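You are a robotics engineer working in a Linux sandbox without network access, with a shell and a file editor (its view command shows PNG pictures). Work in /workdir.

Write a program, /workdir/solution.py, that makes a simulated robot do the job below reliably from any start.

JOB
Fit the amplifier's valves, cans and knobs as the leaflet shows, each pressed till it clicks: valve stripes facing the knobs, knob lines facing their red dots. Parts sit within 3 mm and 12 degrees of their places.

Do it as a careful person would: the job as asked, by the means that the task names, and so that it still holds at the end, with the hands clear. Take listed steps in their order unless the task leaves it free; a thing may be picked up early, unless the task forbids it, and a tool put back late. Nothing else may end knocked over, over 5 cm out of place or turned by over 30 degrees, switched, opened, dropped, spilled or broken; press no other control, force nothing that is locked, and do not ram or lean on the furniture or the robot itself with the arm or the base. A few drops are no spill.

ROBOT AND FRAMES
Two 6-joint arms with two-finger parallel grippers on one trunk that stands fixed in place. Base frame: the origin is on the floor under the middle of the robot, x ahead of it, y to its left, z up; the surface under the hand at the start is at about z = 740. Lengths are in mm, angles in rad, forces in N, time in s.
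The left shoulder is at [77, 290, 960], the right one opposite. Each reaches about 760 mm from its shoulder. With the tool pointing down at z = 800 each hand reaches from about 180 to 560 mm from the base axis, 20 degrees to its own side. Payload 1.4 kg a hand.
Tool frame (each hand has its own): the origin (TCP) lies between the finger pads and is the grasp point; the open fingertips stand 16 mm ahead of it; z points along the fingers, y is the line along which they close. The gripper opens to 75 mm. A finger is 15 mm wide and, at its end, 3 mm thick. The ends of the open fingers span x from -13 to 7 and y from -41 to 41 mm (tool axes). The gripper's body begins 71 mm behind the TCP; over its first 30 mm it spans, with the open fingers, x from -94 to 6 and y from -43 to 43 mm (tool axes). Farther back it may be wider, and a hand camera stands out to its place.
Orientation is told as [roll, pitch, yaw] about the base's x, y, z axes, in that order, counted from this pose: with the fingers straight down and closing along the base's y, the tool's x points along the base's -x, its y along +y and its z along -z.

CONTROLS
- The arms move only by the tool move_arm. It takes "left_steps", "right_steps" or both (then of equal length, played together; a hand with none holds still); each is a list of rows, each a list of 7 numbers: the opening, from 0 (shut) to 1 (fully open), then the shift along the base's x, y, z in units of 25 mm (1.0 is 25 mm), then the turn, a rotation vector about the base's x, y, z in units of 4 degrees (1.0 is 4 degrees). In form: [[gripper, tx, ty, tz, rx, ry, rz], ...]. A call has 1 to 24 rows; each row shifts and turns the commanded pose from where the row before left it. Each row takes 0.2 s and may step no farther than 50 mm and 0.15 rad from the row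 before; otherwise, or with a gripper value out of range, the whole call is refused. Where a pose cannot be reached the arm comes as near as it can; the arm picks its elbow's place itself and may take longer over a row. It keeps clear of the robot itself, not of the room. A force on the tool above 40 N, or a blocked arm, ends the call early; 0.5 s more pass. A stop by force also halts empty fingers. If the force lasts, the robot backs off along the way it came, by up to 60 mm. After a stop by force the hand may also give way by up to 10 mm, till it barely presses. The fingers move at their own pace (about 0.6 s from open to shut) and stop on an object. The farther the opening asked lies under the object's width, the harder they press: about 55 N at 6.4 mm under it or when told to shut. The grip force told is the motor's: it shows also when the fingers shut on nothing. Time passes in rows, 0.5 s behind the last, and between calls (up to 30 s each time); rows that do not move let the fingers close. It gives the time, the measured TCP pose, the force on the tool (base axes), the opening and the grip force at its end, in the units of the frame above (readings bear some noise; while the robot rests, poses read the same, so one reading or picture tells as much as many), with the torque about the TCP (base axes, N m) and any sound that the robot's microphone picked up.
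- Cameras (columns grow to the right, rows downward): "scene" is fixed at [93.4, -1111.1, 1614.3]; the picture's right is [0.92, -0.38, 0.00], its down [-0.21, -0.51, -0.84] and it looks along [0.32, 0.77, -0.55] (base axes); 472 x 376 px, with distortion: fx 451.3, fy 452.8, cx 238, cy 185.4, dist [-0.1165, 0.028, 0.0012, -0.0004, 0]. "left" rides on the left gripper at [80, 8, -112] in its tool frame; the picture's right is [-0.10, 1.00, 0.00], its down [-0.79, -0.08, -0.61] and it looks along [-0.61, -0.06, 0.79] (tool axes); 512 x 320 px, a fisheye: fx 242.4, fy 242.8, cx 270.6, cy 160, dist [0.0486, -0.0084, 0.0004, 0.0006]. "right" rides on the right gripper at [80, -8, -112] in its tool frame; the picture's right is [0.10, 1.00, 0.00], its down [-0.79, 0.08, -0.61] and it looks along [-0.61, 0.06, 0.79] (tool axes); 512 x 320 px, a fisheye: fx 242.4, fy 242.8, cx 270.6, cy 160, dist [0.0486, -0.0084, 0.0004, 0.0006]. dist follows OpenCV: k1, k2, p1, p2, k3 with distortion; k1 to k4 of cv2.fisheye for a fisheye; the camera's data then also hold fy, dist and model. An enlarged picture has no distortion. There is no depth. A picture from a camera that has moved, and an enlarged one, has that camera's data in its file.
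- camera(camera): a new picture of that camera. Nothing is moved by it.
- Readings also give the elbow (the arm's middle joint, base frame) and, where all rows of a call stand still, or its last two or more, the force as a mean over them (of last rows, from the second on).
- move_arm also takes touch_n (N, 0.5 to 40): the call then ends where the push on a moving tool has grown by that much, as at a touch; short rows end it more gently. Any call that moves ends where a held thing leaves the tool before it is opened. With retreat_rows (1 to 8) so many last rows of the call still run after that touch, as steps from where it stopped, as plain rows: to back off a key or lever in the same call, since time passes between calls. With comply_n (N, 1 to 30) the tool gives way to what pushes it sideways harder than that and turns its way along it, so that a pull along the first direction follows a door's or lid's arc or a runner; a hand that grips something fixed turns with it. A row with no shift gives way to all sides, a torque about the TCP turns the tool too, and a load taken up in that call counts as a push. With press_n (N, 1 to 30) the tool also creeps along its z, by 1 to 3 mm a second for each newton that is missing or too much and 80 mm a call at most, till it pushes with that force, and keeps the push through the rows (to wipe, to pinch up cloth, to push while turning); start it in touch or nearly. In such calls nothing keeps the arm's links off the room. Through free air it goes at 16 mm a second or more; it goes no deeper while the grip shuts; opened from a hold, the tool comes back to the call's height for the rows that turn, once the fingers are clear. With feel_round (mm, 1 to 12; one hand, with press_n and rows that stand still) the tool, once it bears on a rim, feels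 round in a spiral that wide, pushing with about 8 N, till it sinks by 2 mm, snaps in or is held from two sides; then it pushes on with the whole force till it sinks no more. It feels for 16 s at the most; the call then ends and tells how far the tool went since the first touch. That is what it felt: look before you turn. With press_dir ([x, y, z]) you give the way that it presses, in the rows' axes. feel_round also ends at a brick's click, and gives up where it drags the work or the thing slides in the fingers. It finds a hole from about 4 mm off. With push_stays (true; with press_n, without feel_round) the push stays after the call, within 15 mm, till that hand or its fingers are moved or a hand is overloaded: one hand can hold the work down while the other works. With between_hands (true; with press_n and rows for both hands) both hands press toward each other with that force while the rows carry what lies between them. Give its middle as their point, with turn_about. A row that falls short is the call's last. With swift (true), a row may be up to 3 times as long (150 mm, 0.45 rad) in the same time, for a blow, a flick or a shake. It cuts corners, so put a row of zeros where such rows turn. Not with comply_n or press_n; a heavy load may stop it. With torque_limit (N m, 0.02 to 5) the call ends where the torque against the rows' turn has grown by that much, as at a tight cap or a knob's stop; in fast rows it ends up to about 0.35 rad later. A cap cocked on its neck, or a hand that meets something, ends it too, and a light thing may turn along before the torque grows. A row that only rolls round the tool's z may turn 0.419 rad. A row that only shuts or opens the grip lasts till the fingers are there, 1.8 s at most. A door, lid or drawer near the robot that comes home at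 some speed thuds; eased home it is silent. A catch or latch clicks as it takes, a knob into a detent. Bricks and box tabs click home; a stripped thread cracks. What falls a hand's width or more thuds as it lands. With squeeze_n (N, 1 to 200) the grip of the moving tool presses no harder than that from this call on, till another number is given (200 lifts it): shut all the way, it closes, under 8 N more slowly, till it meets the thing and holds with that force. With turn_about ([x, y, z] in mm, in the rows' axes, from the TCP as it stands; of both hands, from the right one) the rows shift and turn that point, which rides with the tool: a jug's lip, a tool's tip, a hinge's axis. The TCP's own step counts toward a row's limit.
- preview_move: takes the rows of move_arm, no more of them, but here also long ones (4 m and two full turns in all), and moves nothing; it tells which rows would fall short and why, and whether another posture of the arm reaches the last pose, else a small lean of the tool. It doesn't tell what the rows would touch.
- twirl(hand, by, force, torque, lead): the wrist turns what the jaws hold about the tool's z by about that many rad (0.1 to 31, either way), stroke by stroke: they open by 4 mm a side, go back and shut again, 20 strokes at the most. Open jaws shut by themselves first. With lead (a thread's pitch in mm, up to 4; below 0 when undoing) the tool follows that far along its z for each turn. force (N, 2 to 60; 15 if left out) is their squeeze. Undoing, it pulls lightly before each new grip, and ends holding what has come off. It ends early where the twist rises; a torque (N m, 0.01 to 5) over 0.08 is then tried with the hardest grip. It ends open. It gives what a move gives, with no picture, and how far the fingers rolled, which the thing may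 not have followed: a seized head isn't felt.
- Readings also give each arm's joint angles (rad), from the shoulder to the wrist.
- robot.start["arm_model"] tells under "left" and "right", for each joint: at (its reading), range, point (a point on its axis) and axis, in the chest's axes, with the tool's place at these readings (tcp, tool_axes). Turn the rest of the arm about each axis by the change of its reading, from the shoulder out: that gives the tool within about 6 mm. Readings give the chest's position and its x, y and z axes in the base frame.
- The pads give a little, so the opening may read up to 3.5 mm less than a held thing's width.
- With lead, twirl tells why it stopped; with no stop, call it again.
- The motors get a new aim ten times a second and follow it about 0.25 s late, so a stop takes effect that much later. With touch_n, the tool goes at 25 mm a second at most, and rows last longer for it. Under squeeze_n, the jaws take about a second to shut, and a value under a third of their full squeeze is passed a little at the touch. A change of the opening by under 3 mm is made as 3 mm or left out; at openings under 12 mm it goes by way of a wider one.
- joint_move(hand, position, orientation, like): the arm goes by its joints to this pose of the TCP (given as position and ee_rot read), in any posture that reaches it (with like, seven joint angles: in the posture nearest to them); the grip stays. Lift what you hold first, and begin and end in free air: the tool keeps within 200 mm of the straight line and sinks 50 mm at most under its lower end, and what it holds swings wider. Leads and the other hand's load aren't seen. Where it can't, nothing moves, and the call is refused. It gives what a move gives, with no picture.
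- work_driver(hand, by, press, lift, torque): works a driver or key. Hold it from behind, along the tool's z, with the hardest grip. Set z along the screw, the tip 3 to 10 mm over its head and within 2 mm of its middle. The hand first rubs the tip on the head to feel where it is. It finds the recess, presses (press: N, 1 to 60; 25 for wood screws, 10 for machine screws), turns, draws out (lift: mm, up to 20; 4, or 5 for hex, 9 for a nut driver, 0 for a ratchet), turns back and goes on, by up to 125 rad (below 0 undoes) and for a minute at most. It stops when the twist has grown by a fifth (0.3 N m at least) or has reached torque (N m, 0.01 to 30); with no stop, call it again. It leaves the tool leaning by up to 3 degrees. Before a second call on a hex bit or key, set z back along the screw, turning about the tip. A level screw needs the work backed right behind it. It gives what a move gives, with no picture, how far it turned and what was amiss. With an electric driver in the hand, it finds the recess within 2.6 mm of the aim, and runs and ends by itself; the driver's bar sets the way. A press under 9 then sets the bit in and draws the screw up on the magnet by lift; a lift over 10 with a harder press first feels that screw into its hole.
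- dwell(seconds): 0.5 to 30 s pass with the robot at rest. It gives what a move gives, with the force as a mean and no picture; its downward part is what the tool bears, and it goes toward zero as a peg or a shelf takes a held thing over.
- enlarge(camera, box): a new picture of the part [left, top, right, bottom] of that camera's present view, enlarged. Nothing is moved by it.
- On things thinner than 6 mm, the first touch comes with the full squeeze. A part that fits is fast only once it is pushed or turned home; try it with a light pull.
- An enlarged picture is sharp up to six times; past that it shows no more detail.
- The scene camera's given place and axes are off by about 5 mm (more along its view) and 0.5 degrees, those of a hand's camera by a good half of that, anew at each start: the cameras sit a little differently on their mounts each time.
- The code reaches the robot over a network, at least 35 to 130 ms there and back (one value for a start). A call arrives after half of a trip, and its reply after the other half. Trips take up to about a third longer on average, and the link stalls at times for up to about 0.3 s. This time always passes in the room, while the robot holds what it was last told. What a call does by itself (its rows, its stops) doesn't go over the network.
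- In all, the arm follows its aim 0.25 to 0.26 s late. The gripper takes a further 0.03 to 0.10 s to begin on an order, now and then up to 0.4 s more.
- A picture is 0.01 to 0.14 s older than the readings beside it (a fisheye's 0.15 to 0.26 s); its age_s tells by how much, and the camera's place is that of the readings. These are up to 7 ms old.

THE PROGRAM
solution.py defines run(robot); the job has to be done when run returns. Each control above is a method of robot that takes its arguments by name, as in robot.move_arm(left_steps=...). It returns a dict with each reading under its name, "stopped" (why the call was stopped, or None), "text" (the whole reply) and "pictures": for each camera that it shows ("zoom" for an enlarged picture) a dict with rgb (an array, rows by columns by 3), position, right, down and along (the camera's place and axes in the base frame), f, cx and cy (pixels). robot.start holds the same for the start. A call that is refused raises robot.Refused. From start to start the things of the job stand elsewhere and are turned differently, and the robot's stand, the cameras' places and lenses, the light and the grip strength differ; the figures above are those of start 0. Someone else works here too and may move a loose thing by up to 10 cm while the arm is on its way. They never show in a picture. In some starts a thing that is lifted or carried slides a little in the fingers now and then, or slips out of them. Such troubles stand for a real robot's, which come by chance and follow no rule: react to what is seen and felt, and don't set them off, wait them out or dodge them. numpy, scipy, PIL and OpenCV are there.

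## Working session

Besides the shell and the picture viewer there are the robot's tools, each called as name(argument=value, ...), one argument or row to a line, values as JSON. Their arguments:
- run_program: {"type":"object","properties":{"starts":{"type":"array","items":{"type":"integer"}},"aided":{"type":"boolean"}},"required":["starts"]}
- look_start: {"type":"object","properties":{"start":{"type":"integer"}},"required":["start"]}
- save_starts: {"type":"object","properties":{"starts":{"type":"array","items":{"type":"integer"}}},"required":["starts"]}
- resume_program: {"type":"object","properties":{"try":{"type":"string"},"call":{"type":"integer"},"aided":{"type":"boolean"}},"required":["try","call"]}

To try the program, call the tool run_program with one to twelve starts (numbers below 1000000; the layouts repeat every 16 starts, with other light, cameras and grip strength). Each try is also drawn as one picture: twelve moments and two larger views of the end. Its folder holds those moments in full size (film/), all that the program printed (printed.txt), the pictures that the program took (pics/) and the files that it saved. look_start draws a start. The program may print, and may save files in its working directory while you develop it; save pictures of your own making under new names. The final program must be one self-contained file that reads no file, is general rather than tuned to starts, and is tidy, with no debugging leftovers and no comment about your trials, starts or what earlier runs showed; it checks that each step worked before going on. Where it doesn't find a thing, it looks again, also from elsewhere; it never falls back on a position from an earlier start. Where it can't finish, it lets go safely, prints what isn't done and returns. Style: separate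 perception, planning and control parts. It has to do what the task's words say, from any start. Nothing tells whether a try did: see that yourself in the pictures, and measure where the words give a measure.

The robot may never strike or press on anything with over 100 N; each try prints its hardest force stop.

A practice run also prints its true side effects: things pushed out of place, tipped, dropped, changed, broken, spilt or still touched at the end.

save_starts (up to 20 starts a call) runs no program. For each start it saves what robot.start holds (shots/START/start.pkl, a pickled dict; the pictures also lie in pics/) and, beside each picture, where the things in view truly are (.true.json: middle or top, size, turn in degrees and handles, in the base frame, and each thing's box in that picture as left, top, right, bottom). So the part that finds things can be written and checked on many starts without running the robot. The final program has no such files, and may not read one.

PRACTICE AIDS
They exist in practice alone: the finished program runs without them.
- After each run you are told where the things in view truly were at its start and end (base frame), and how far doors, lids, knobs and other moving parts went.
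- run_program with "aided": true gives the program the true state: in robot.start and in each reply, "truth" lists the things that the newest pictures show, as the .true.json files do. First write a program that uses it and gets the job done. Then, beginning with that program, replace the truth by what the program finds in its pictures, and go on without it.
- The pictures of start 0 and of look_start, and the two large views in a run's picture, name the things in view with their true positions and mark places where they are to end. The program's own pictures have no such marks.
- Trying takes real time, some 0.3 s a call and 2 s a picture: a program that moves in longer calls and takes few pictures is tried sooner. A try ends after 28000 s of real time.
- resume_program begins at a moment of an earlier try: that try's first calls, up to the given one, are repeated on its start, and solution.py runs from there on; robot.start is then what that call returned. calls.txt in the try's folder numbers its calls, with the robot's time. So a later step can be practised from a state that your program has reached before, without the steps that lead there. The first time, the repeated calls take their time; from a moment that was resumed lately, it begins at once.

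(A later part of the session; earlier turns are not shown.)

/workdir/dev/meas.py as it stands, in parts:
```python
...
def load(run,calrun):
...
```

```bash
cd /workdir; cat dev/base.py dev/lib.py dev/meas.py dev/sheet.py; cat solution.py
```

```text
"""dev helper library (experiments only)"""
import numpy as np, cv2, pickle
from scipy.spatial.transform import Rotation as Rot
np.set_printoptions(precision=2,suppress=True,linewidth=170)
SIDE={'left':1.0,'right':-1.0}
R0=np.array([[0,0,1.],[0,1,0],[-1,0,0]])
DOWN=np.diag([-1.,1,-1])
LO=np.array([-2.583,-1.536,0.035,-1.536,0.035,-2.059]); HI=np.array([3.019,2.059,3.054,1.536,3.107,2.059])
def rx(a): c,s=np.cos(a),np.sin(a); return np.array([[1,0,0],[0,c,-s],[0,s,c]])
def ry(a): c,s=np.cos(a),np.sin(a); return np.array([[c,0,s],[0,1,0],[-s,0,c]])
def rz(a): c,s=np.cos(a),np.sin(a); return np.array([[c,-s,0],[s,c,0],[0,0,1]])
def pose(R,p):
    T=np.eye(4);T[:3,:3]=R;T[:3,3]=p;return T
def inv(T): return pose(T[:3,:3].T,-T[:3,:3].T@T[:3,3])
def app(T,P): return np.asarray(P)@T[:3,:3].T+T[:3,3]
def rv(R): return Rot.from_matrix(R).as_rotvec()
def ex(v): return Rot.from_rotvec(v).as_matrix()
def fk(h,q,full=False):
    s=SIDE[h]; A=rz(-s*q[0]); p1=np.array([60,300*s,960.]); p2=p1+A@[20,0,0]
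    B=A@ry(q[1]); p3=p2+B@[0,0,264]; C=B@ry(q[2]-np.pi/2); p4=p3+C@[245,0,60]
    D=C@ry(q[3]); p5=p4+D@[74,0,0]; E=D@rz(s*(q[4]-np.pi/2)); F=E@rx(-s*q[5])
    T=pose(F@R0,p5+F@[166.3,0,-44])
    if full: return T,np.array([p1,p2,p3,p4,p5,p5]),np.array([[0,0,-s],A[:,1],A[:,1],A[:,1],s*D[:,2],-s*E[:,0]])
    return T
def ik(h,T):
    """T (...,4,4) -> q (...,6), margin"""
    s=SIDE[h]; R=T[...,:3,:3]; W=T[...,:3,3]-R@np.array([44,0,166.3])-np.array([60,300*s,960.])
    az=np.arctan2(W[...,1],W[...,0]); c,n=np.cos(az),np.sin(az)
    loc=lambda v:(c*v[...,0]+n*v[...,1],-n*v[...,0]+c*v[...,1],v[...,2])
    zx,zy,zz=loc(R[...,2]); pit=np.arctan2(-zz,zx); pit=np.where(pit<-np.pi/2,pit+2*np.pi,pit); sw=np.arcsin(np.clip(zy,-1,1))
    up=lambda v:np.sin(pit)*v[0]+np.cos(pit)*v[2]
    roll=np.arctan2(up(loc(R[...,1])),-up(loc(R[...,0])))
    r=np.hypot(W[...,0],W[...,1])-20-74*np.cos(pit); z=W[...,2]+74*np.sin(pit); d=np.hypot(r,z); L=np.hypot(245,60)
    a=np.arccos(np.clip((264**2+d*d-L*L)/(2*264*d),-1,1)); b=np.arccos(np.clip((d*d-264**2-L*L)/(2*264*L),-1,1))
    q2=np.arctan2(r,z)-a; q3=b+np.arctan2(60,245)
    q=np.stack([-s*az,q2,q3,pit-q2-q3+np.pi/2,np.pi/2+s*sw,-s*roll],-1)
    m=np.minimum(np.minimum(q-LO,HI-q).min(-1),b-0.15)
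    return q,m
def joints(r,h): return np.delete(np.array(r[h+'_joint angles']),2)
def tcp(r,h): return pose(Rot.from_euler('xyz',r[h+'_ee_rot']).as_matrix()@DOWN,r[h+'_position'])
def campose(p): 
    R=np.array([p['right'],p['down'],p['along']]).T; u,_,v=np.linalg.svd(R); return pose(u@v,p['position'])
def tool(p,yaw=0,tilt=0,az=0):
    """tool at p, turned by yaw, then leaning tilt toward azimuth az (deg)"""
    a=np.radians(az); return pose(ex(np.radians(tilt)*np.array([np.sin(a),-np.cos(a),0]))@rz(np.radians(yaw))@DOWN,p)
FD=[0.0486,-0.0084,0.0004,0.0006]
def fish(xy):
    xy=np.atleast_2d(xy); r=np.maximum(np.hypot(*xy.T),1e-9); t=np.arctan(r); d=t*(1+FD[0]*t**2+FD[1]*t**4+FD[2]*t**6+FD[3]*t**8)
    return xy*(d/r)[:,None]*[242.4,242.8]+[270.6,160]
class Rob:
    def __init__(s,robot):
        s.r=robot; s.last=robot.start; s.cmd={h:tcp(robot.start,h) for h in SIDE}; s.grip={h:robot.start[h+'_gripper_width']/75 if robot.start[h+'_gripper_force']<3 else 0 for h in SIDE}; s.grip={h:min(1,g) for h,g in s.grip.items()}; s.log=[]
        s.cam={}
    def rows(s,h,Ts,g):
        out=[];c=s.cmd[h]
        for T in Ts:
            out.append([float(g),*((T[:3,3]-c[:3,3])/25).tolist(),*(rv(T[:3,:3]@c[:3,:3].T)/np.radians(4)).tolist()]);c=T
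        return out
    def path(s,h,Ts,g=None,hold=0,**kw):
        if g is not None: s.grip[h]=g
        Ts=list(Ts)+[Ts[-1]]*hold
        for i in range(0,len(Ts),24):
            r=s.r.move_arm(**{h+'_steps':s.rows(h,Ts[i:i+24],s.grip[h])},**kw); s.last=r; s.cmd[h]=Ts[i:i+24][-1]
            ex_=[l for l in r['text'].split('\n') if not l.startswith(('left_','right_','chest','time'))and 'joints allow' not in l]
            if r['stopped'] or ex_: print('  !',r['stopped'],ex_)
            if r['stopped']: s.cmd[h]=tcp(r,h); break
        return r
    def line(s,h,T,step=25,turn=0.1,**kw):
        c=s.cmd[h]; w=rv(T[:3,:3]@c[:3,:3].T); d=T[:3,3]-c[:3,3]; n=max(1,int(np.ceil(max(np.linalg.norm(d)/step,np.linalg.norm(w)/turn))))
        return s.path(h,[pose(ex(w*k/n)@c[:3,:3],c[:3,3]+d*k/n) for k in range(1,n+1)],**kw)
    def jmove(s,h,T,**kw):
        q0,_=ik(h,s.cmd[h]); q1,m=ik(h,T)
        if m<0: print('  unreachable',m,q1)
        n=1
        while True:
            Ts=[fk(h,q0+(q1-q0)*k/n) for k in range(n+1)]
            if all(np.linalg.norm(a[:3,3]-b[:3,3])<35 and np.linalg.norm(rv(a[:3,:3]@b[:3,:3].T))<.13 for a,b in zip(Ts,Ts[1:])): break
            n+=1
        return s.path(h,Ts[1:],**kw)
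    def zoom(s,h,c,half,tag=None):
        """pinhole window centre c (normalised), half width"""
        c=np.array(c); P=fish([c-[half,0],c+[half,0],c]); 
        box=[max(0,P[0,0]),np.clip(P[2,1]-3,0,310),min(512,P[1,0]),np.clip(P[2,1]+3,10,320)]
        r=s.r.enlarge(camera=h,box=[int(round(b)) for b in box]); p=r['pictures']['zoom']
        s.log.append(dict(tag=tag,hand=h,pic=p,read={k:v for k,v in s.last.items() if k not in('pictures','text','truth')},cmd=s.cmd[h],truth=r.get('truth')))
        return p
    def zoom_at(s,h,P,rad,tag=None):
        C=tcp(s.last,h)@CAM[h]; v=app(inv(C),P); return s.zoom(h,v[:2]/v[2],rad/v[2],tag)
    def save(s): pickle.dump(s.log,open('log.pkl','wb'))
def _cam(s):
    al=np.array([-80,-8*s,103.5]);al=al/np.linalg.norm(al); ri=np.cross([0,0,1.],-al); ri=np.cross(al,[0,0,1.]);ri/=np.linalg.norm(ri)
    return pose(np.array([ri,np.cross(al,ri),al]).T,[79.8,7.5*s,-111.6])
CAM={h:_cam(s) for h,s in SIDE.items()}
def view_poses(h,P,n,rng,dist=(150,190),zmin=880,el=(35,90),azs=None):
    s=SIDE[h]; out=[]
    for it in range(200000):
        p=P+[rng.uniform(-200,100),rng.uniform(-150,150),rng.uniform(0,200)]
        az=np.degrees(np.arctan2(p[1]-300*s,p[0]-60))
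        T=tool(p,az+rng.uniform(-110,110),rng.uniform(0,50),az+rng.uniform(-60,60))
        C=T@CAM[h]; v=app(inv(C),P); d=C[:3,3]-P; e=np.degrees(np.arcsin(d[2]/np.linalg.norm(d)))
        if p[2]<zmin or C[2,3]<zmin+20 or p[0]>680 or not dist[0]<np.linalg.norm(v)<dist[1] or v[2]<0 or abs(v[0]/v[2])>.45 or not -.55<v[1]/v[2]<-.25 or not el[0]<e<el[1] or ik(h,T)[1]<0.1: continue
        if any(np.dot(d,o[1])/np.linalg.norm(d)/np.linalg.norm(o[1])>np.cos(max(.05,.6-it/20000)) for o in out): continue
        out.append((T,d))
        if len(out)==n: break
    return [o[0] for o in out]
"""loads src/*.py into one namespace"""
import glob as _g, pickle, sys, time, os, json
for _f in sorted(_g.glob('/workdir/src/*.py')):
    exec(compile(open(_f).read(),_f,'exec'),globals())
np.set_printoptions(precision=2,suppress=True,linewidth=170)
sys.path.insert(0,'/workdir/dev')
from sheet import sheet
def campose(p):
    R=np.array([p['right'],p['down'],p['along']]).T; u,_,v=np.linalg.svd(R); return pose(u@v,p['position'])
def rtcp(r,h): return pose(Rotation.from_euler('xyz',r[h+'_ee_rot']).as_matrix()@TOOL_DOWN,r[h+'_position'])
def old_q(e):
    h=e['hand']; q=backward(h,campose(e['pic'])@inverse(camera_mount(h)))[0]; return q,backward(h,e['cmd'])[0]-q
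def old_cal(L,verbose=False):
    cal=Calibration()
    for e in L:
        if e['tag']!='amp': continue
        h=e['hand']; q,lag=old_q(e); v=View(e['pic'],cal.tool(h,q,lag)@cal.mount(h)); t=time.time(); fix=None; how='t'
        if len(cal.sightings[h])>=3: fix=track_plate(v,inverse(cal.amplifier)@v.camera,cal.spread(h))
        if fix is None: fix=search_plate(v,cal.spread(h)); how='s'
        if fix is None: print('no fix'); continue
        if not cal.places: cal.new_place(v.camera@inverse(fix.camera))
        d=distance(cal.amplifier@fix.camera,v.camera); cal.add(h,q,lag,fix); t1=time.time(); cal.solve()
        if verbose: print(f"{h[0]}{how} {len(fix.dots)} {d[0]:.1f}mm {d[1]/DEG:.2f}d {t1-t:.1f}+{time.time()-t1:.1f}s",end=' | ')
    return cal
def old_view(cal,e):
    h=e['hand']; q,lag=old_q(e); return View(e['pic'],cal.tool(h,q,lag)@cal.mount(h))
from lib import *
KN={k.name:k for k in KINDS}
ANG=np.linspace(0,2*np.pi,72,endpoint=False)
def lathe(pr): return np.stack([np.outer(pr[:,0],np.cos(ANG)),np.outer(pr[:,0],np.sin(ANG)),np.outer(pr[:,1],np.ones(72))],-1).reshape(-1,3)
def outline(v,T,pr,n=60):
    P=lathe(pr); u=v.project(apply(T,P)); I=cv2.convexHull(u.astype(np.float32),returnPoints=False)[:,0]; I=np.r_[I,I[0]]
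    s=np.r_[0,np.cumsum(np.linalg.norm(np.diff(u[I],axis=0),axis=1))]; t=(np.arange(n)+.5)/n*s[-1]
    X=np.stack([np.interp(t,s,P[I,k]) for k in range(3)],1); k=np.searchsorted(s,t)-1; d=unit(u[I[k+1]]-u[I[k]])
    return X,np.stack([d[:,1],-d[:,0]],1)
def edges(v,T,X,N,sig):
    if not hasattr(v,'lg'): v.lg=np.log(v.rgb.astype(np.float32)+12)
    W=apply(T,X); u=v.project(W); sc=v.f/np.linalg.norm(W.mean(0)-v.camera[:3,3]); st=max(sig*sc/4,.6); d=np.arange(-11,12)*st
    key=round(st*.7,1)
    im=cv2.GaussianBlur(v.lg,(0,0),max(.8,key))
    g=u[:,None,None]+N[:,None,None]*d[None,:,None,None]+np.stack([-N[:,1],N[:,0]],1)[:,None,None]*(np.arange(-2,3)*sc*.4)[None,None,:,None]
    p=sample(im,g).mean(2); e=np.linalg.norm(p[:,2:]-p[:,:-2],axis=-1); d=d[1:-1]
    pk=(e[:,1:-1]>=e[:,:-2])&(e[:,1:-1]>e[:,2:]); dd=d[1:-1]+st*parabola_peak(e[:,:-2],e[:,1:-1],e[:,2:])*pk; e=e[:,1:-1]
    w=pk*e**2/(e**2+.12**2)*np.exp(-.5*(dd/(sig*sc))**2); tot=w.sum(1)
    return (w*dd).sum(1)/(tot+1e-9)/sc,tot/(tot+.1)*v.inside(u,3),sc,w.max(1)
def fit(kind,T,views,sigs=(4,3,2,1.5,1,.7,.5,.4,.3,.3),spread=np.array([20,20,20,.3,.3,1e-3])):
    T0=T
    for sig in sigs:
        H=np.diag(spread**-2.);b=-difference(T0,T)*spread**-2.;score=[]
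        for v in views:
            for i,(lab,pr) in enumerate(kind.pieces):
                X,N=outline(v,T,pr); d,w,sc,s=edges(v,T,X,N,sig); u=v.project(apply(T,X))
                if i==1: w=w*(X[:,2]>pr[0,1]+3)
                J=np.stack([((v.project(apply(nudged(T,x),X))-u)*N).sum(1)/sc/1e-3 for x in np.eye(6)*1e-3],1)
                w=w/sig**2; H+=J.T@(J*w[:,None]); b+=J.T@(w*d); score.append(s.mean())
        T=nudged(T,np.linalg.solve(H,b))
    return T,np.mean(score)
def draw(v,kind,T):
    im=v.rgb.copy()
    for lab,pr in kind.pieces:
        for p in v.project(apply(T,outline(v,T,pr)[0])): cv2.circle(im,(int(p[0]*16),int(p[1]*16)),20,(0,255,255),-1,cv2.LINE_AA,4)
    return im
def unwrap(v,T,z0,z1,R=24,s=8):
    c=apply(inverse(T),v.camera[:3,3]); D=np.hypot(*c[:2]); a=np.arctan2(c[1],c[0])
    z,r=np.meshgrid(np.arange(z0*s,z1*s)/s,-np.arange(-R*s,R*s)/s); ph=a+np.arccos(r/D)
    im=sample(v.rgb,v.project(apply(T,np.stack([r*np.cos(ph)*1,r*np.sin(ph),z],-1).reshape(-1,3))).reshape(z.shape+(2,)),cv2.INTER_CUBIC)
    im=(255*(im/255.)**.7).astype(np.uint8)
    for zz in range(int(np.ceil(z0/10))*10,z1,10):
        for rr in range(-20,21,5): cv2.drawMarker(im,((zz-z0)*s,(R-rr)*s),(255,255,0),cv2.MARKER_CROSS,5)
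        cv2.putText(im,str(zz),((zz-z0)*s-8,12),0,.45,(255,255,0))
    return im,np.degrees(np.arctan2(c[2]-(z0+z1)/2,D))
def init_fit(kind,t,views,off):
    c=np.array(t['centre'])+off; zc={'rect':35,'powe':36,'driv':23,'scre':34.5,'volu':9,'tone':9}[kind.name[:4]]; best=(None,-1)
    for hd in ([0] if t['tilt'] in(0,180) else np.radians(np.arange(0,360,15))):
        R=turn(2,hd)@turn(1,t['tilt']*DEG); T,s=fit(kind,pose(R,c-R[:,2]*zc),views,sigs=(3,2,1.5,1,.7))
        if s>best[1]: best=(T,s)
    return fit(kind,best[0],views,sigs=(1,.7,.5,.4,.3,.3))
def load(run,calrun):
    L=pickle.load(open(f'runs/{run}/log.pkl','rb')); cal=Calibration(); cal.terms,cal.places=pickle.load(open(f'dev/cal_{calrun}.pkl','rb'))
    d=pickle.load(open(f"shots/{run.split('start')[1]}/start.pkl",'rb')); tr={}
    for c in ('scene','left','right'):
        for t in json.load(open(f"shots/{run.split('start')[1]}/pics/000_{c}.true.json"))['things']: tr[t['name'],tuple(t['centre'])]=t
    amp=[t for t in tr.values() if t['name']=='valve amplifier'][0]; off=np.r_[cal.places[-1][:2]-amp['centre'][:2],0]
    G={}
    for e in L:
        if e['tag'] in KN:
            v=old_view(cal,e); t=min([t for t in tr.values() if t['name']==e['tag']],key=lambda t:np.linalg.norm(v.project(np.array(t['centre'])+off)-256))
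            G.setdefault((t['name'],tuple(t['centre'])),(t,[]))[1].append(v)
    return cal,L,G,off
if __name__=='__main__':
    ims=[];res={}
    for run,cr in (('006_start1','005_start1'),('007_start2',)*2,('007_start13',)*2):
        cal,L,G,off=load(run,cr)
        for key,(t,views) in G.items():
            k=KN[t['name']]; T,s=init_fit(k,t,views,off); zc={'rect':35,'powe':36,'driv':23,'scre':34.5,'volu':9,'tone':9}[k.name[:4]]
            print(run,key,t['tilt'],t['yaw'],apply(T,(0,0,zc))-off-t['centre'],T[:3,2],round(s,2),[int(unwrap(v,T,0,20,s=1)[1]) for v in views]); res[run,key]=(T,views)
    pickle.dump({k:(T,[(v.rgb,v.f,v.centre,v.camera) for v in vs]) for k,(T,vs) in res.items()},open('dev/fits.pkl','wb'))
import sys,pickle,cv2,numpy as np,glob
def sheet(ims,out='view/a.png',cols=4,size=384,labels=None):
    o=[]
    for i,a in enumerate(ims):
        k=size/max(a.shape[:2]); a=cv2.resize(a,None,fx=k,fy=k,interpolation=cv2.INTER_AREA if k<1 else cv2.INTER_CUBIC)
        a=np.ascontiguousarray(np.pad(a[:size,:size],((0,max(0,size-a.shape[0])),(0,max(0,size-a.shape[1])),(0,0))))
        cv2.putText(a,str(labels[i] if labels is not None else i),(3,16),0,.55,(255,255,0),2); o.append(a)
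    while len(o)%cols: o.append(np.zeros_like(o[0]))
    cv2.imwrite(out,np.vstack([np.hstack(o[i:i+cols]) for i in range(0,len(o),cols)])[...,::-1])
if __name__=='__main__':
    L=pickle.load(open(glob.glob(f'runs/{sys.argv[1]}*/log.pkl')[0],'rb')); idx=eval(sys.argv[2]) if len(sys.argv)>2 else range(len(L))
    idx=list(idx)
    sheet([L[i]['pic']['rgb'] for i in idx],cols=int(sys.argv[3]) if len(sys.argv)>3 else 4,size=int(sys.argv[4]) if len(sys.argv)>4 else 384,labels=[f"{i} {L[i]['tag']}" for i in idx])
import sys,time; sys.path.insert(0,'/workdir/dev')
from base import *
def jac(h,q):
    T,p,a=fk(h,q,True); return np.vstack([np.cross(a,(T[:3,3]-p)/1000).T,a.T])
def run(robot):
    R=Rob(robot); h='left'; out=[]
    T=tool([430,330,900],0,20,0); R.jmove(h,T,hold=3); q0=ik(h,T)[0]
    def go(dq,hold=0,n=1):
        r=R.path(h,[fk(h,q0+np.radians(dq))],hold=hold); q=ik(h,tcp(r,h))[0]
        out.append(f"{np.array(dq,float)} {np.degrees(q-q0)}")
    for a in (0,.01,.02,.03,.05,.1,.15,.2,.25,.3,.35,.4,.45,.5,.55,.6): go([a,0,0,0,0,0])
    for a in (.1,.2,.3,.4,.5,.6,.7,.8,.9,1): go([.6,a,0,0,0,0])
    T=tool([330,330,790],0,0,0); R.jmove(h,T,g=0,hold=3)
    for z in (765,755,750,745,740,735,730,725,720,710,700,720,740,760,780):
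        r=R.line(h,tool([330,330,z]),step=5,hold=2); q=joints(r,h); qc=ik(h,R.cmd[h])[0]
        out.append(f"{z} {r[h+'_position']} {r[h+'_ft_force']} {np.degrees(qc-q)} {jac(h,q).T@np.r_[r[h+'_ft_force'],r[h+'_wrist_torque']]}")
    open('out.txt','w').write('\n'.join(out))
```

View /workdir/start0/pics/000_scene.png

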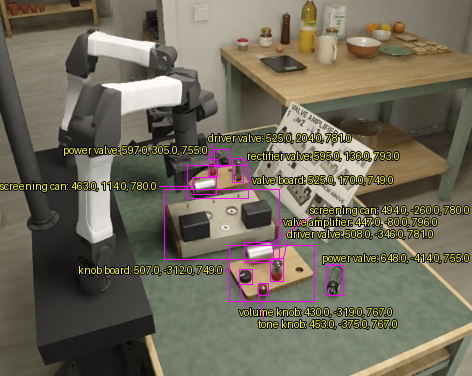

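```bash
cd /workdir; python3 - <<'E'
import json
for S in range(16):
    tr={}
    for c in ('scene','left','right'):
        for t in json.load(open(f"shots/{S}/pics/000_{c}.true.json"))['things']: tr[t['name'],tuple(t['centre'])]=t
    print(S,' | '.join(f"{t['name'][:4]}{'B' if 'board' in t['name'] else ''} {','.join(map(str,t['centre']))} t{t.get('tilt')}"+(f" y{t['yaw']}" if 'board' in t['name'] or 'amp' in t['name'] else '') for t in tr.values()))
print(list(tr.values())[0:3])
E
```

```text
0 valv 447.0,-80.0,796.0 t0 y176.0 | rect 595.0,136.0,793.0 t0 | powe 597.0,305.0,755.0 t90 | powe 648.0,-414.0,755.0 t90 | driv 525.0,204.0,781.0 t0 | driv 508.0,-346.0,781.0 t0 | scre 463.0,114.0,780.0 t90 | scre 494.0,-260.0,780.0 t90 | tone 455.0,170.0,767.0 t0 | volu 430.0,-319.0,767.0 t0 | tone 453.0,-375.0,767.0 t0 | valvB 525.0,170.0,749.0 t0 y-90.0 | knobB 507.0,-312.0,749.0 t0 y-88.0
1 valv 523.0,10.0,796.0 t0 y-87.0 | rect 648.0,225.0,759.0 t84 | powe 383.0,405.0,755.0 t90 | powe 632.0,-310.0,755.0 t90 | driv 525.0,304.0,781.0 t0 | driv 506.0,-365.0,755.0 t92 | scre 525.0,236.0,792.0 t0 | scre 525.0,-196.0,792.0 t0 | tone 443.0,240.0,767.0 t0 | volu 455.0,-196.0,767.0 t0 | tone 455.0,-264.0,767.0 t0 | valvB 525.0,270.0,749.0 t0 y-90.0 | knobB 525.0,-230.0,749.0 t0 y-90.0
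2 valv 441.0,1.0,796.0 t0 y-3.0 | rect 660.0,191.0,759.0 t84 | powe 566.0,256.0,794.0 t0 | powe 696.0,-375.0,755.0 t90 | driv 497.0,270.0,781.0 t0 | driv 503.0,-306.0,781.0 t0 | scre 503.0,193.0,780.0 t90 | scre 688.0,-238.0,762.0 t90 | tone 426.0,222.0,767.0 t0 | volu 558.0,-173.0,749.0 t180 | tone 345.0,-314.0,749.0 t180 | knobB 506.0,-273.0,749.0 t0 y-94.0 | valvB 491.0,237.0,749.0 t0 y-101.0
3 valv 462.0,79.0,796.0 t0 y-87.0 | rect 644.0,299.0,759.0 t84 | powe 592.0,361.0,794.0 t0 | powe 629.0,-220.0,794.0 t0 | driv 368.0,356.0,755.0 t92 | driv 559.0,-221.0,781.0 t0 | scre 509.0,322.0,780.0 t90 | scre 467.0,-145.0,779.0 t90 | tone 438.0,272.0,767.0 t0 | volu 636.0,-143.0,767.0 t0 | tone 464.0,-229.0,767.0 t0 | valvB 524.0,323.0,749.0 t0 y-87.0 | knobB 559.0,-187.0,749.0 t0 y-89.0
4 valv 448.0,38.0,796.0 t0 y-4.0 | rect 646.0,296.0,758.0 t85 | powe 595.0,304.0,794.0 t0 | powe 591.0,-261.0,794.0 t0 | driv 394.0,347.0,755.0 t92 | driv 363.0,-212.0,755.0 t92 | scre 525.0,236.0,792.0 t0 | scre 548.0,-177.0,780.0 t90 | tone 411.0,238.0,749.0 t0 | volu 612.0,-150.0,758.0 t47 | tone 442.0,-339.0,749.0 t180 | valvB 525.0,270.0,749.0 t0 y-90.0 | knobB 522.0,-227.0,749.0 t0 y-90.0
5 valv 496.0,12.0,796.0 t0 y173.0 | rect 564.0,186.0,793.0 t0 | powe 585.0,251.0,794.0 t0 | powe 356.0,-257.0,755.0 t90 | driv 519.0,272.0,781.0 t0 | driv 545.0,-403.0,755.0 t92 | scre 427.0,228.0,780.0 t90 | scre 525.0,-246.0,792.0 t0 | tone 445.0,287.0,767.0 t0 | volu 582.0,-255.0,767.0 t0 | tone 471.0,-402.0,749.0 t180 | valvB 508.0,240.0,749.0 t0 y-108.0 | knobB 525.0,-280.0,749.0 t0 y-90.0
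6 valv 523.0,-87.0,796.0 t0 y-90.0 | rect 602.0,140.0,793.0 t0 | powe 626.0,313.0,755.0 t90 | powe 596.0,-370.0,794.0 t0 | driv 542.0,217.0,781.0 t0 | driv 526.0,-376.0,781.0 t0 | scre 512.0,137.0,780.0 t90 | scre 456.0,-345.0,780.0 t90 | tone 479.0,204.0,767.0 t0 | volu 575.0,-290.0,767.0 t0 | tone 433.0,-405.0,767.0 t0 | knobB 523.0,-342.0,749.0 t0 y-85.0
7 valv 443.0,106.0,796.0 t0 y3.0 | rect 646.0,359.0,758.0 t85 | powe 546.0,505.0,755.0 t90 | powe 674.0,-221.0,755.0 t90 | driv 534.0,442.0,777.0 t0 | driv 524.0,-148.0,781.0 t0 | scre 519.0,317.0,792.0 t0 | scre 552.0,-11.0,761.0 t90 | tone 381.0,340.0,749.0 t180 | volu 644.0,-81.0,749.0 t0 | tone 410.0,-166.0,749.0 t0 | knobB 525.0,-114.0,749.0 t0 y-92.0 | valvB 521.0,351.0,749.0 t0 y-92.0
8 valv 451.0,36.0,796.0 t0 y1.0 | rect 639.0,252.0,759.0 t84 | powe 453.0,453.0,755.0 t90 | powe 358.0,-193.0,755.0 t91 | driv 342.0,347.0,755.0 t92 | driv 525.0,-214.0,781.0 t0 | scre 525.0,286.0,792.0 t0 | scre 701.0,-142.0,762.0 t90 | tone 372.0,259.0,749.0 t180 | volu 435.0,-131.0,767.0 t0 | tone 443.0,-290.0,752.0 t87 | valvB 525.0,320.0,749.0 t0 y-90.0 | knobB 525.0,-180.0,749.0 t0 y-90.0
9 valv 484.0,-32.0,796.0 t0 y-13.0 | rect 586.0,189.0,793.0 t0 | powe 683.0,260.0,755.0 t91 | powe 594.0,-328.0,794.0 t0 | driv 512.0,304.0,755.0 t92 | driv 524.0,-325.0,781.0 t0 | scre 486.0,162.0,780.0 t90 | scre 695.0,-234.0,762.0 t90 | tone 418.0,230.0,767.0 t0 | volu 373.0,-247.0,749.0 t180 | tone 440.0,-344.0,767.0 t0 | knobB 526.0,-291.0,749.0 t0 y-92.0
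10 valv 465.0,12.0,796.0 t0 y-24.0 | rect 595.0,236.0,793.0 t0 | powe 742.0,288.0,755.0 t90 | powe 595.0,-264.0,794.0 t0 | driv 525.0,304.0,781.0 t0 | driv 525.0,-264.0,781.0 t0 | scre 525.0,236.0,792.0 t0 | scre 525.0,-196.0,792.0 t0 | tone 468.0,157.0,749.0 t180 | volu 433.0,-210.0,767.0 t0 | tone 455.0,-264.0,767.0 t0 | knobB 525.0,-230.0,749.0 t0 y-90.0
11 valv 510.0,17.0,796.0 t0 y-4.0 | rect 595.0,186.0,793.0 t0 | powe 595.0,254.0,794.0 t0 | powe 592.0,-308.0,794.0 t0 | driv 525.0,254.0,781.0 t0 | driv 483.0,-397.0,755.0 t93 | scre 525.0,186.0,792.0 t0 | scre 608.0,-219.0,780.0 t90 | tone 435.0,169.0,767.0 t0 | volu 537.0,-217.0,767.0 t0 | tone 423.0,-321.0,767.0 t0 | valvB 525.0,220.0,749.0 t0 y-90.0 | knobB 522.0,-274.0,749.0 t0 y-90.0
12 valv 519.0,29.0,796.0 t0 y-3.0 | rect 697.0,298.0,758.0 t85 | powe 610.0,331.0,794.0 t0 | powe 698.0,-313.0,755.0 t90 | driv 463.0,383.0,755.0 t92 | driv 575.0,-264.0,781.0 t0 | scre 536.0,217.0,780.0 t90 | scre 605.0,-163.0,780.0 t90 | tone 449.0,221.0,749.0 t0 | volu 509.0,-245.0,767.0 t0 | tone 475.0,-306.0,749.0 t0 | knobB 575.0,-230.0,749.0 t0 y-90.0
13 valv 432.0,1.0,796.0 t0 y-15.0 | rect 661.0,197.0,758.0 t87 | powe 599.0,402.0,755.0 t91 | powe 678.0,-277.0,755.0 t90 | driv 487.0,352.0,755.0 t92 | driv 494.0,-273.0,781.0 t0 | scre 685.0,258.0,762.0 t90 | scre 413.0,-205.0,780.0 t90 | tone 447.0,228.0,767.0 t0 | volu 567.0,-193.0,767.0 t0 | tone 372.0,-291.0,752.0 t90 | valvB 525.0,270.0,749.0 t0 y-90.0 | knobB 496.0,-239.0,749.0 t0 y-93.0
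14 valv 525.0,120.0,796.0 t0 y-90.0 | rect 595.0,336.0,793.0 t0 | powe 675.0,422.0,759.0 t84 | powe 606.0,-158.0,794.0 t0 | driv 459.0,490.0,755.0 t92 | driv 536.0,-163.0,781.0 t0 | scre 525.0,336.0,792.0 t0 | scre 581.0,-94.0,780.0 t90 | tone 448.0,394.0,767.0 t0 | volu 454.0,-77.0,767.0 t0 | tone 457.0,-268.0,752.0 t90 | knobB 533.0,-130.0,749.0 t0 y-85.0 | valvB 525.0,370.0,749.0 t0 y-90.0
15 valv 490.0,44.0,796.0 t0 y7.0 | rect 709.0,288.0,758.0 t85 | powe 758.0,339.0,755.0 t90 | powe 564.0,-314.0,755.0 t90 | driv 470.0,394.0,755.0 t92 | driv 544.0,-209.0,781.0 t0 | scre 480.0,177.0,779.0 t143 | scre 512.0,-131.0,780.0 t90 | tone 465.0,320.0,767.0 t0 | volu 618.0,-128.0,767.0 t0 | tone 474.0,-209.0,767.0 t0 | valvB 549.0,296.0,749.0 t0 y-97.0 | knobB 544.0,-175.0,749.0 t0 y-90.0
[{'name': 'valve amplifier', 'centre': [490.0, 44.0, 796.0], 'size': [304.0, 202.0, 113.0], 'yaw': 7.0, 'tilt': 0, 'foot_top_z': [740.0, 853.0], 'box': [397, 106, 529, 251]}, {'name': 'rectifier valve', 'centre': [709.0, 288.0, 758.0], 'size': [39.0, 39.0, 98.0], 'yaw': 125.0, 'tilt': 85, 'foot_top_z': [730.0, 786.0]}, {'name': 'power valve', 'centre': [758.0, 339.0, 755.0], 'size': [30.0, 30.0, 100.0], 'yaw': -157.0, 'tilt': 90, 'foot_top_z': [734.0, 776.0], 'box': [456, 232, 482, 248]}]
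```

```bash
cd /workdir; python3 - <<'E'
import pickle
for r in ('006_start1','007_start2','007_start13'):
    L=pickle.load(open(f'runs/{r}/log.pkl','rb')); print(r,len(L),[(i,e['tag'][:4]) for i,e in enumerate(L) if i==0 or e['tag']!=L[i-1]['tag']])
E
python3 dev/sheet.py 007_start2 "range(14,54,2)" 5 320
```

```text
006_start1 45 [(0, 'rect'), (3, 'powe'), (6, 'driv'), (9, 'scre'), (12, 'tone'), (15, 'powe'), (18, 'driv'), (21, 'scre'), (24, 'volu'), (27, 'tone'), (30, 'grip'), (32, 'own'), (33, 'grip'), (35, 'own'), (36, 'grip'), (38, 'own'), (39, 'grip'), (41, 'own'), (42, 'grip'), (44, 'own')]
007_start2 34 [(0, 'amp'), (6, 'rect'), (9, 'powe'), (12, 'driv'), (15, 'scre'), (18, 'amp'), (24, 'driv'), (27, 'scre'), (30, 'volu'), (32, 'tone')]
007_start13 34 [(0, 'amp'), (6, 'rect'), (9, 'powe'), (12, 'driv'), (15, 'scre'), (18, 'amp'), (24, 'powe'), (25, 'driv'), (28, 'scre'), (31, 'tone')]Traceback (most recent call last):
  File "/workdir/dev/sheet.py", line 13, in <module>
    sheet([L[i]['pic']['rgb'] for i in idx],cols=int(sys.argv[3]) if len(sys.argv)>3 else 4,size=int(sys.argv[4]) if len(sys.argv)>4 else 384,labels=[f"{i} {L[i]['tag']}" for i in idx])
           ~^^^
IndexError: list index out of range
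```

View /workdir/view/a.png

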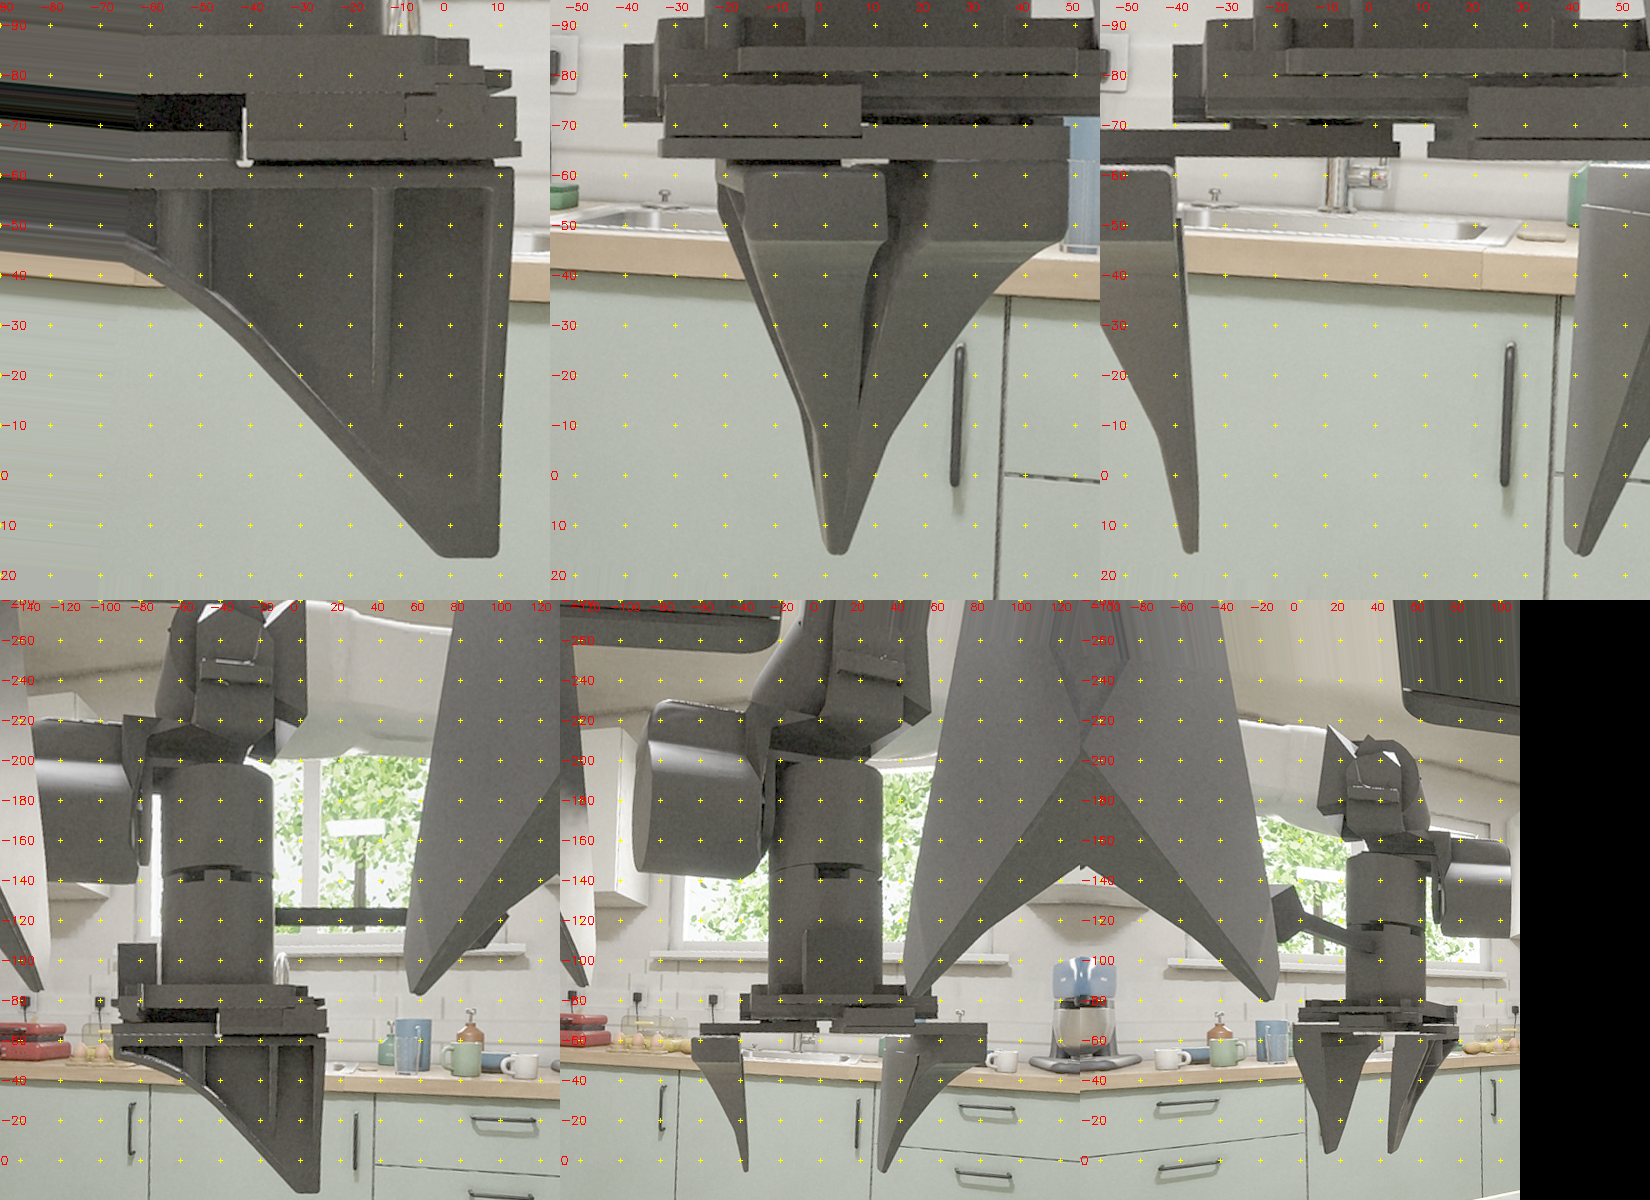

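```bash
cd /workdir; python3 dev/sheet.py 007_start2 "[0,3,6,7,9,10,11,12,13,15,16,18,24,27,28,30,31,32,33,20]" 5 320
```

```text
(no output)
```

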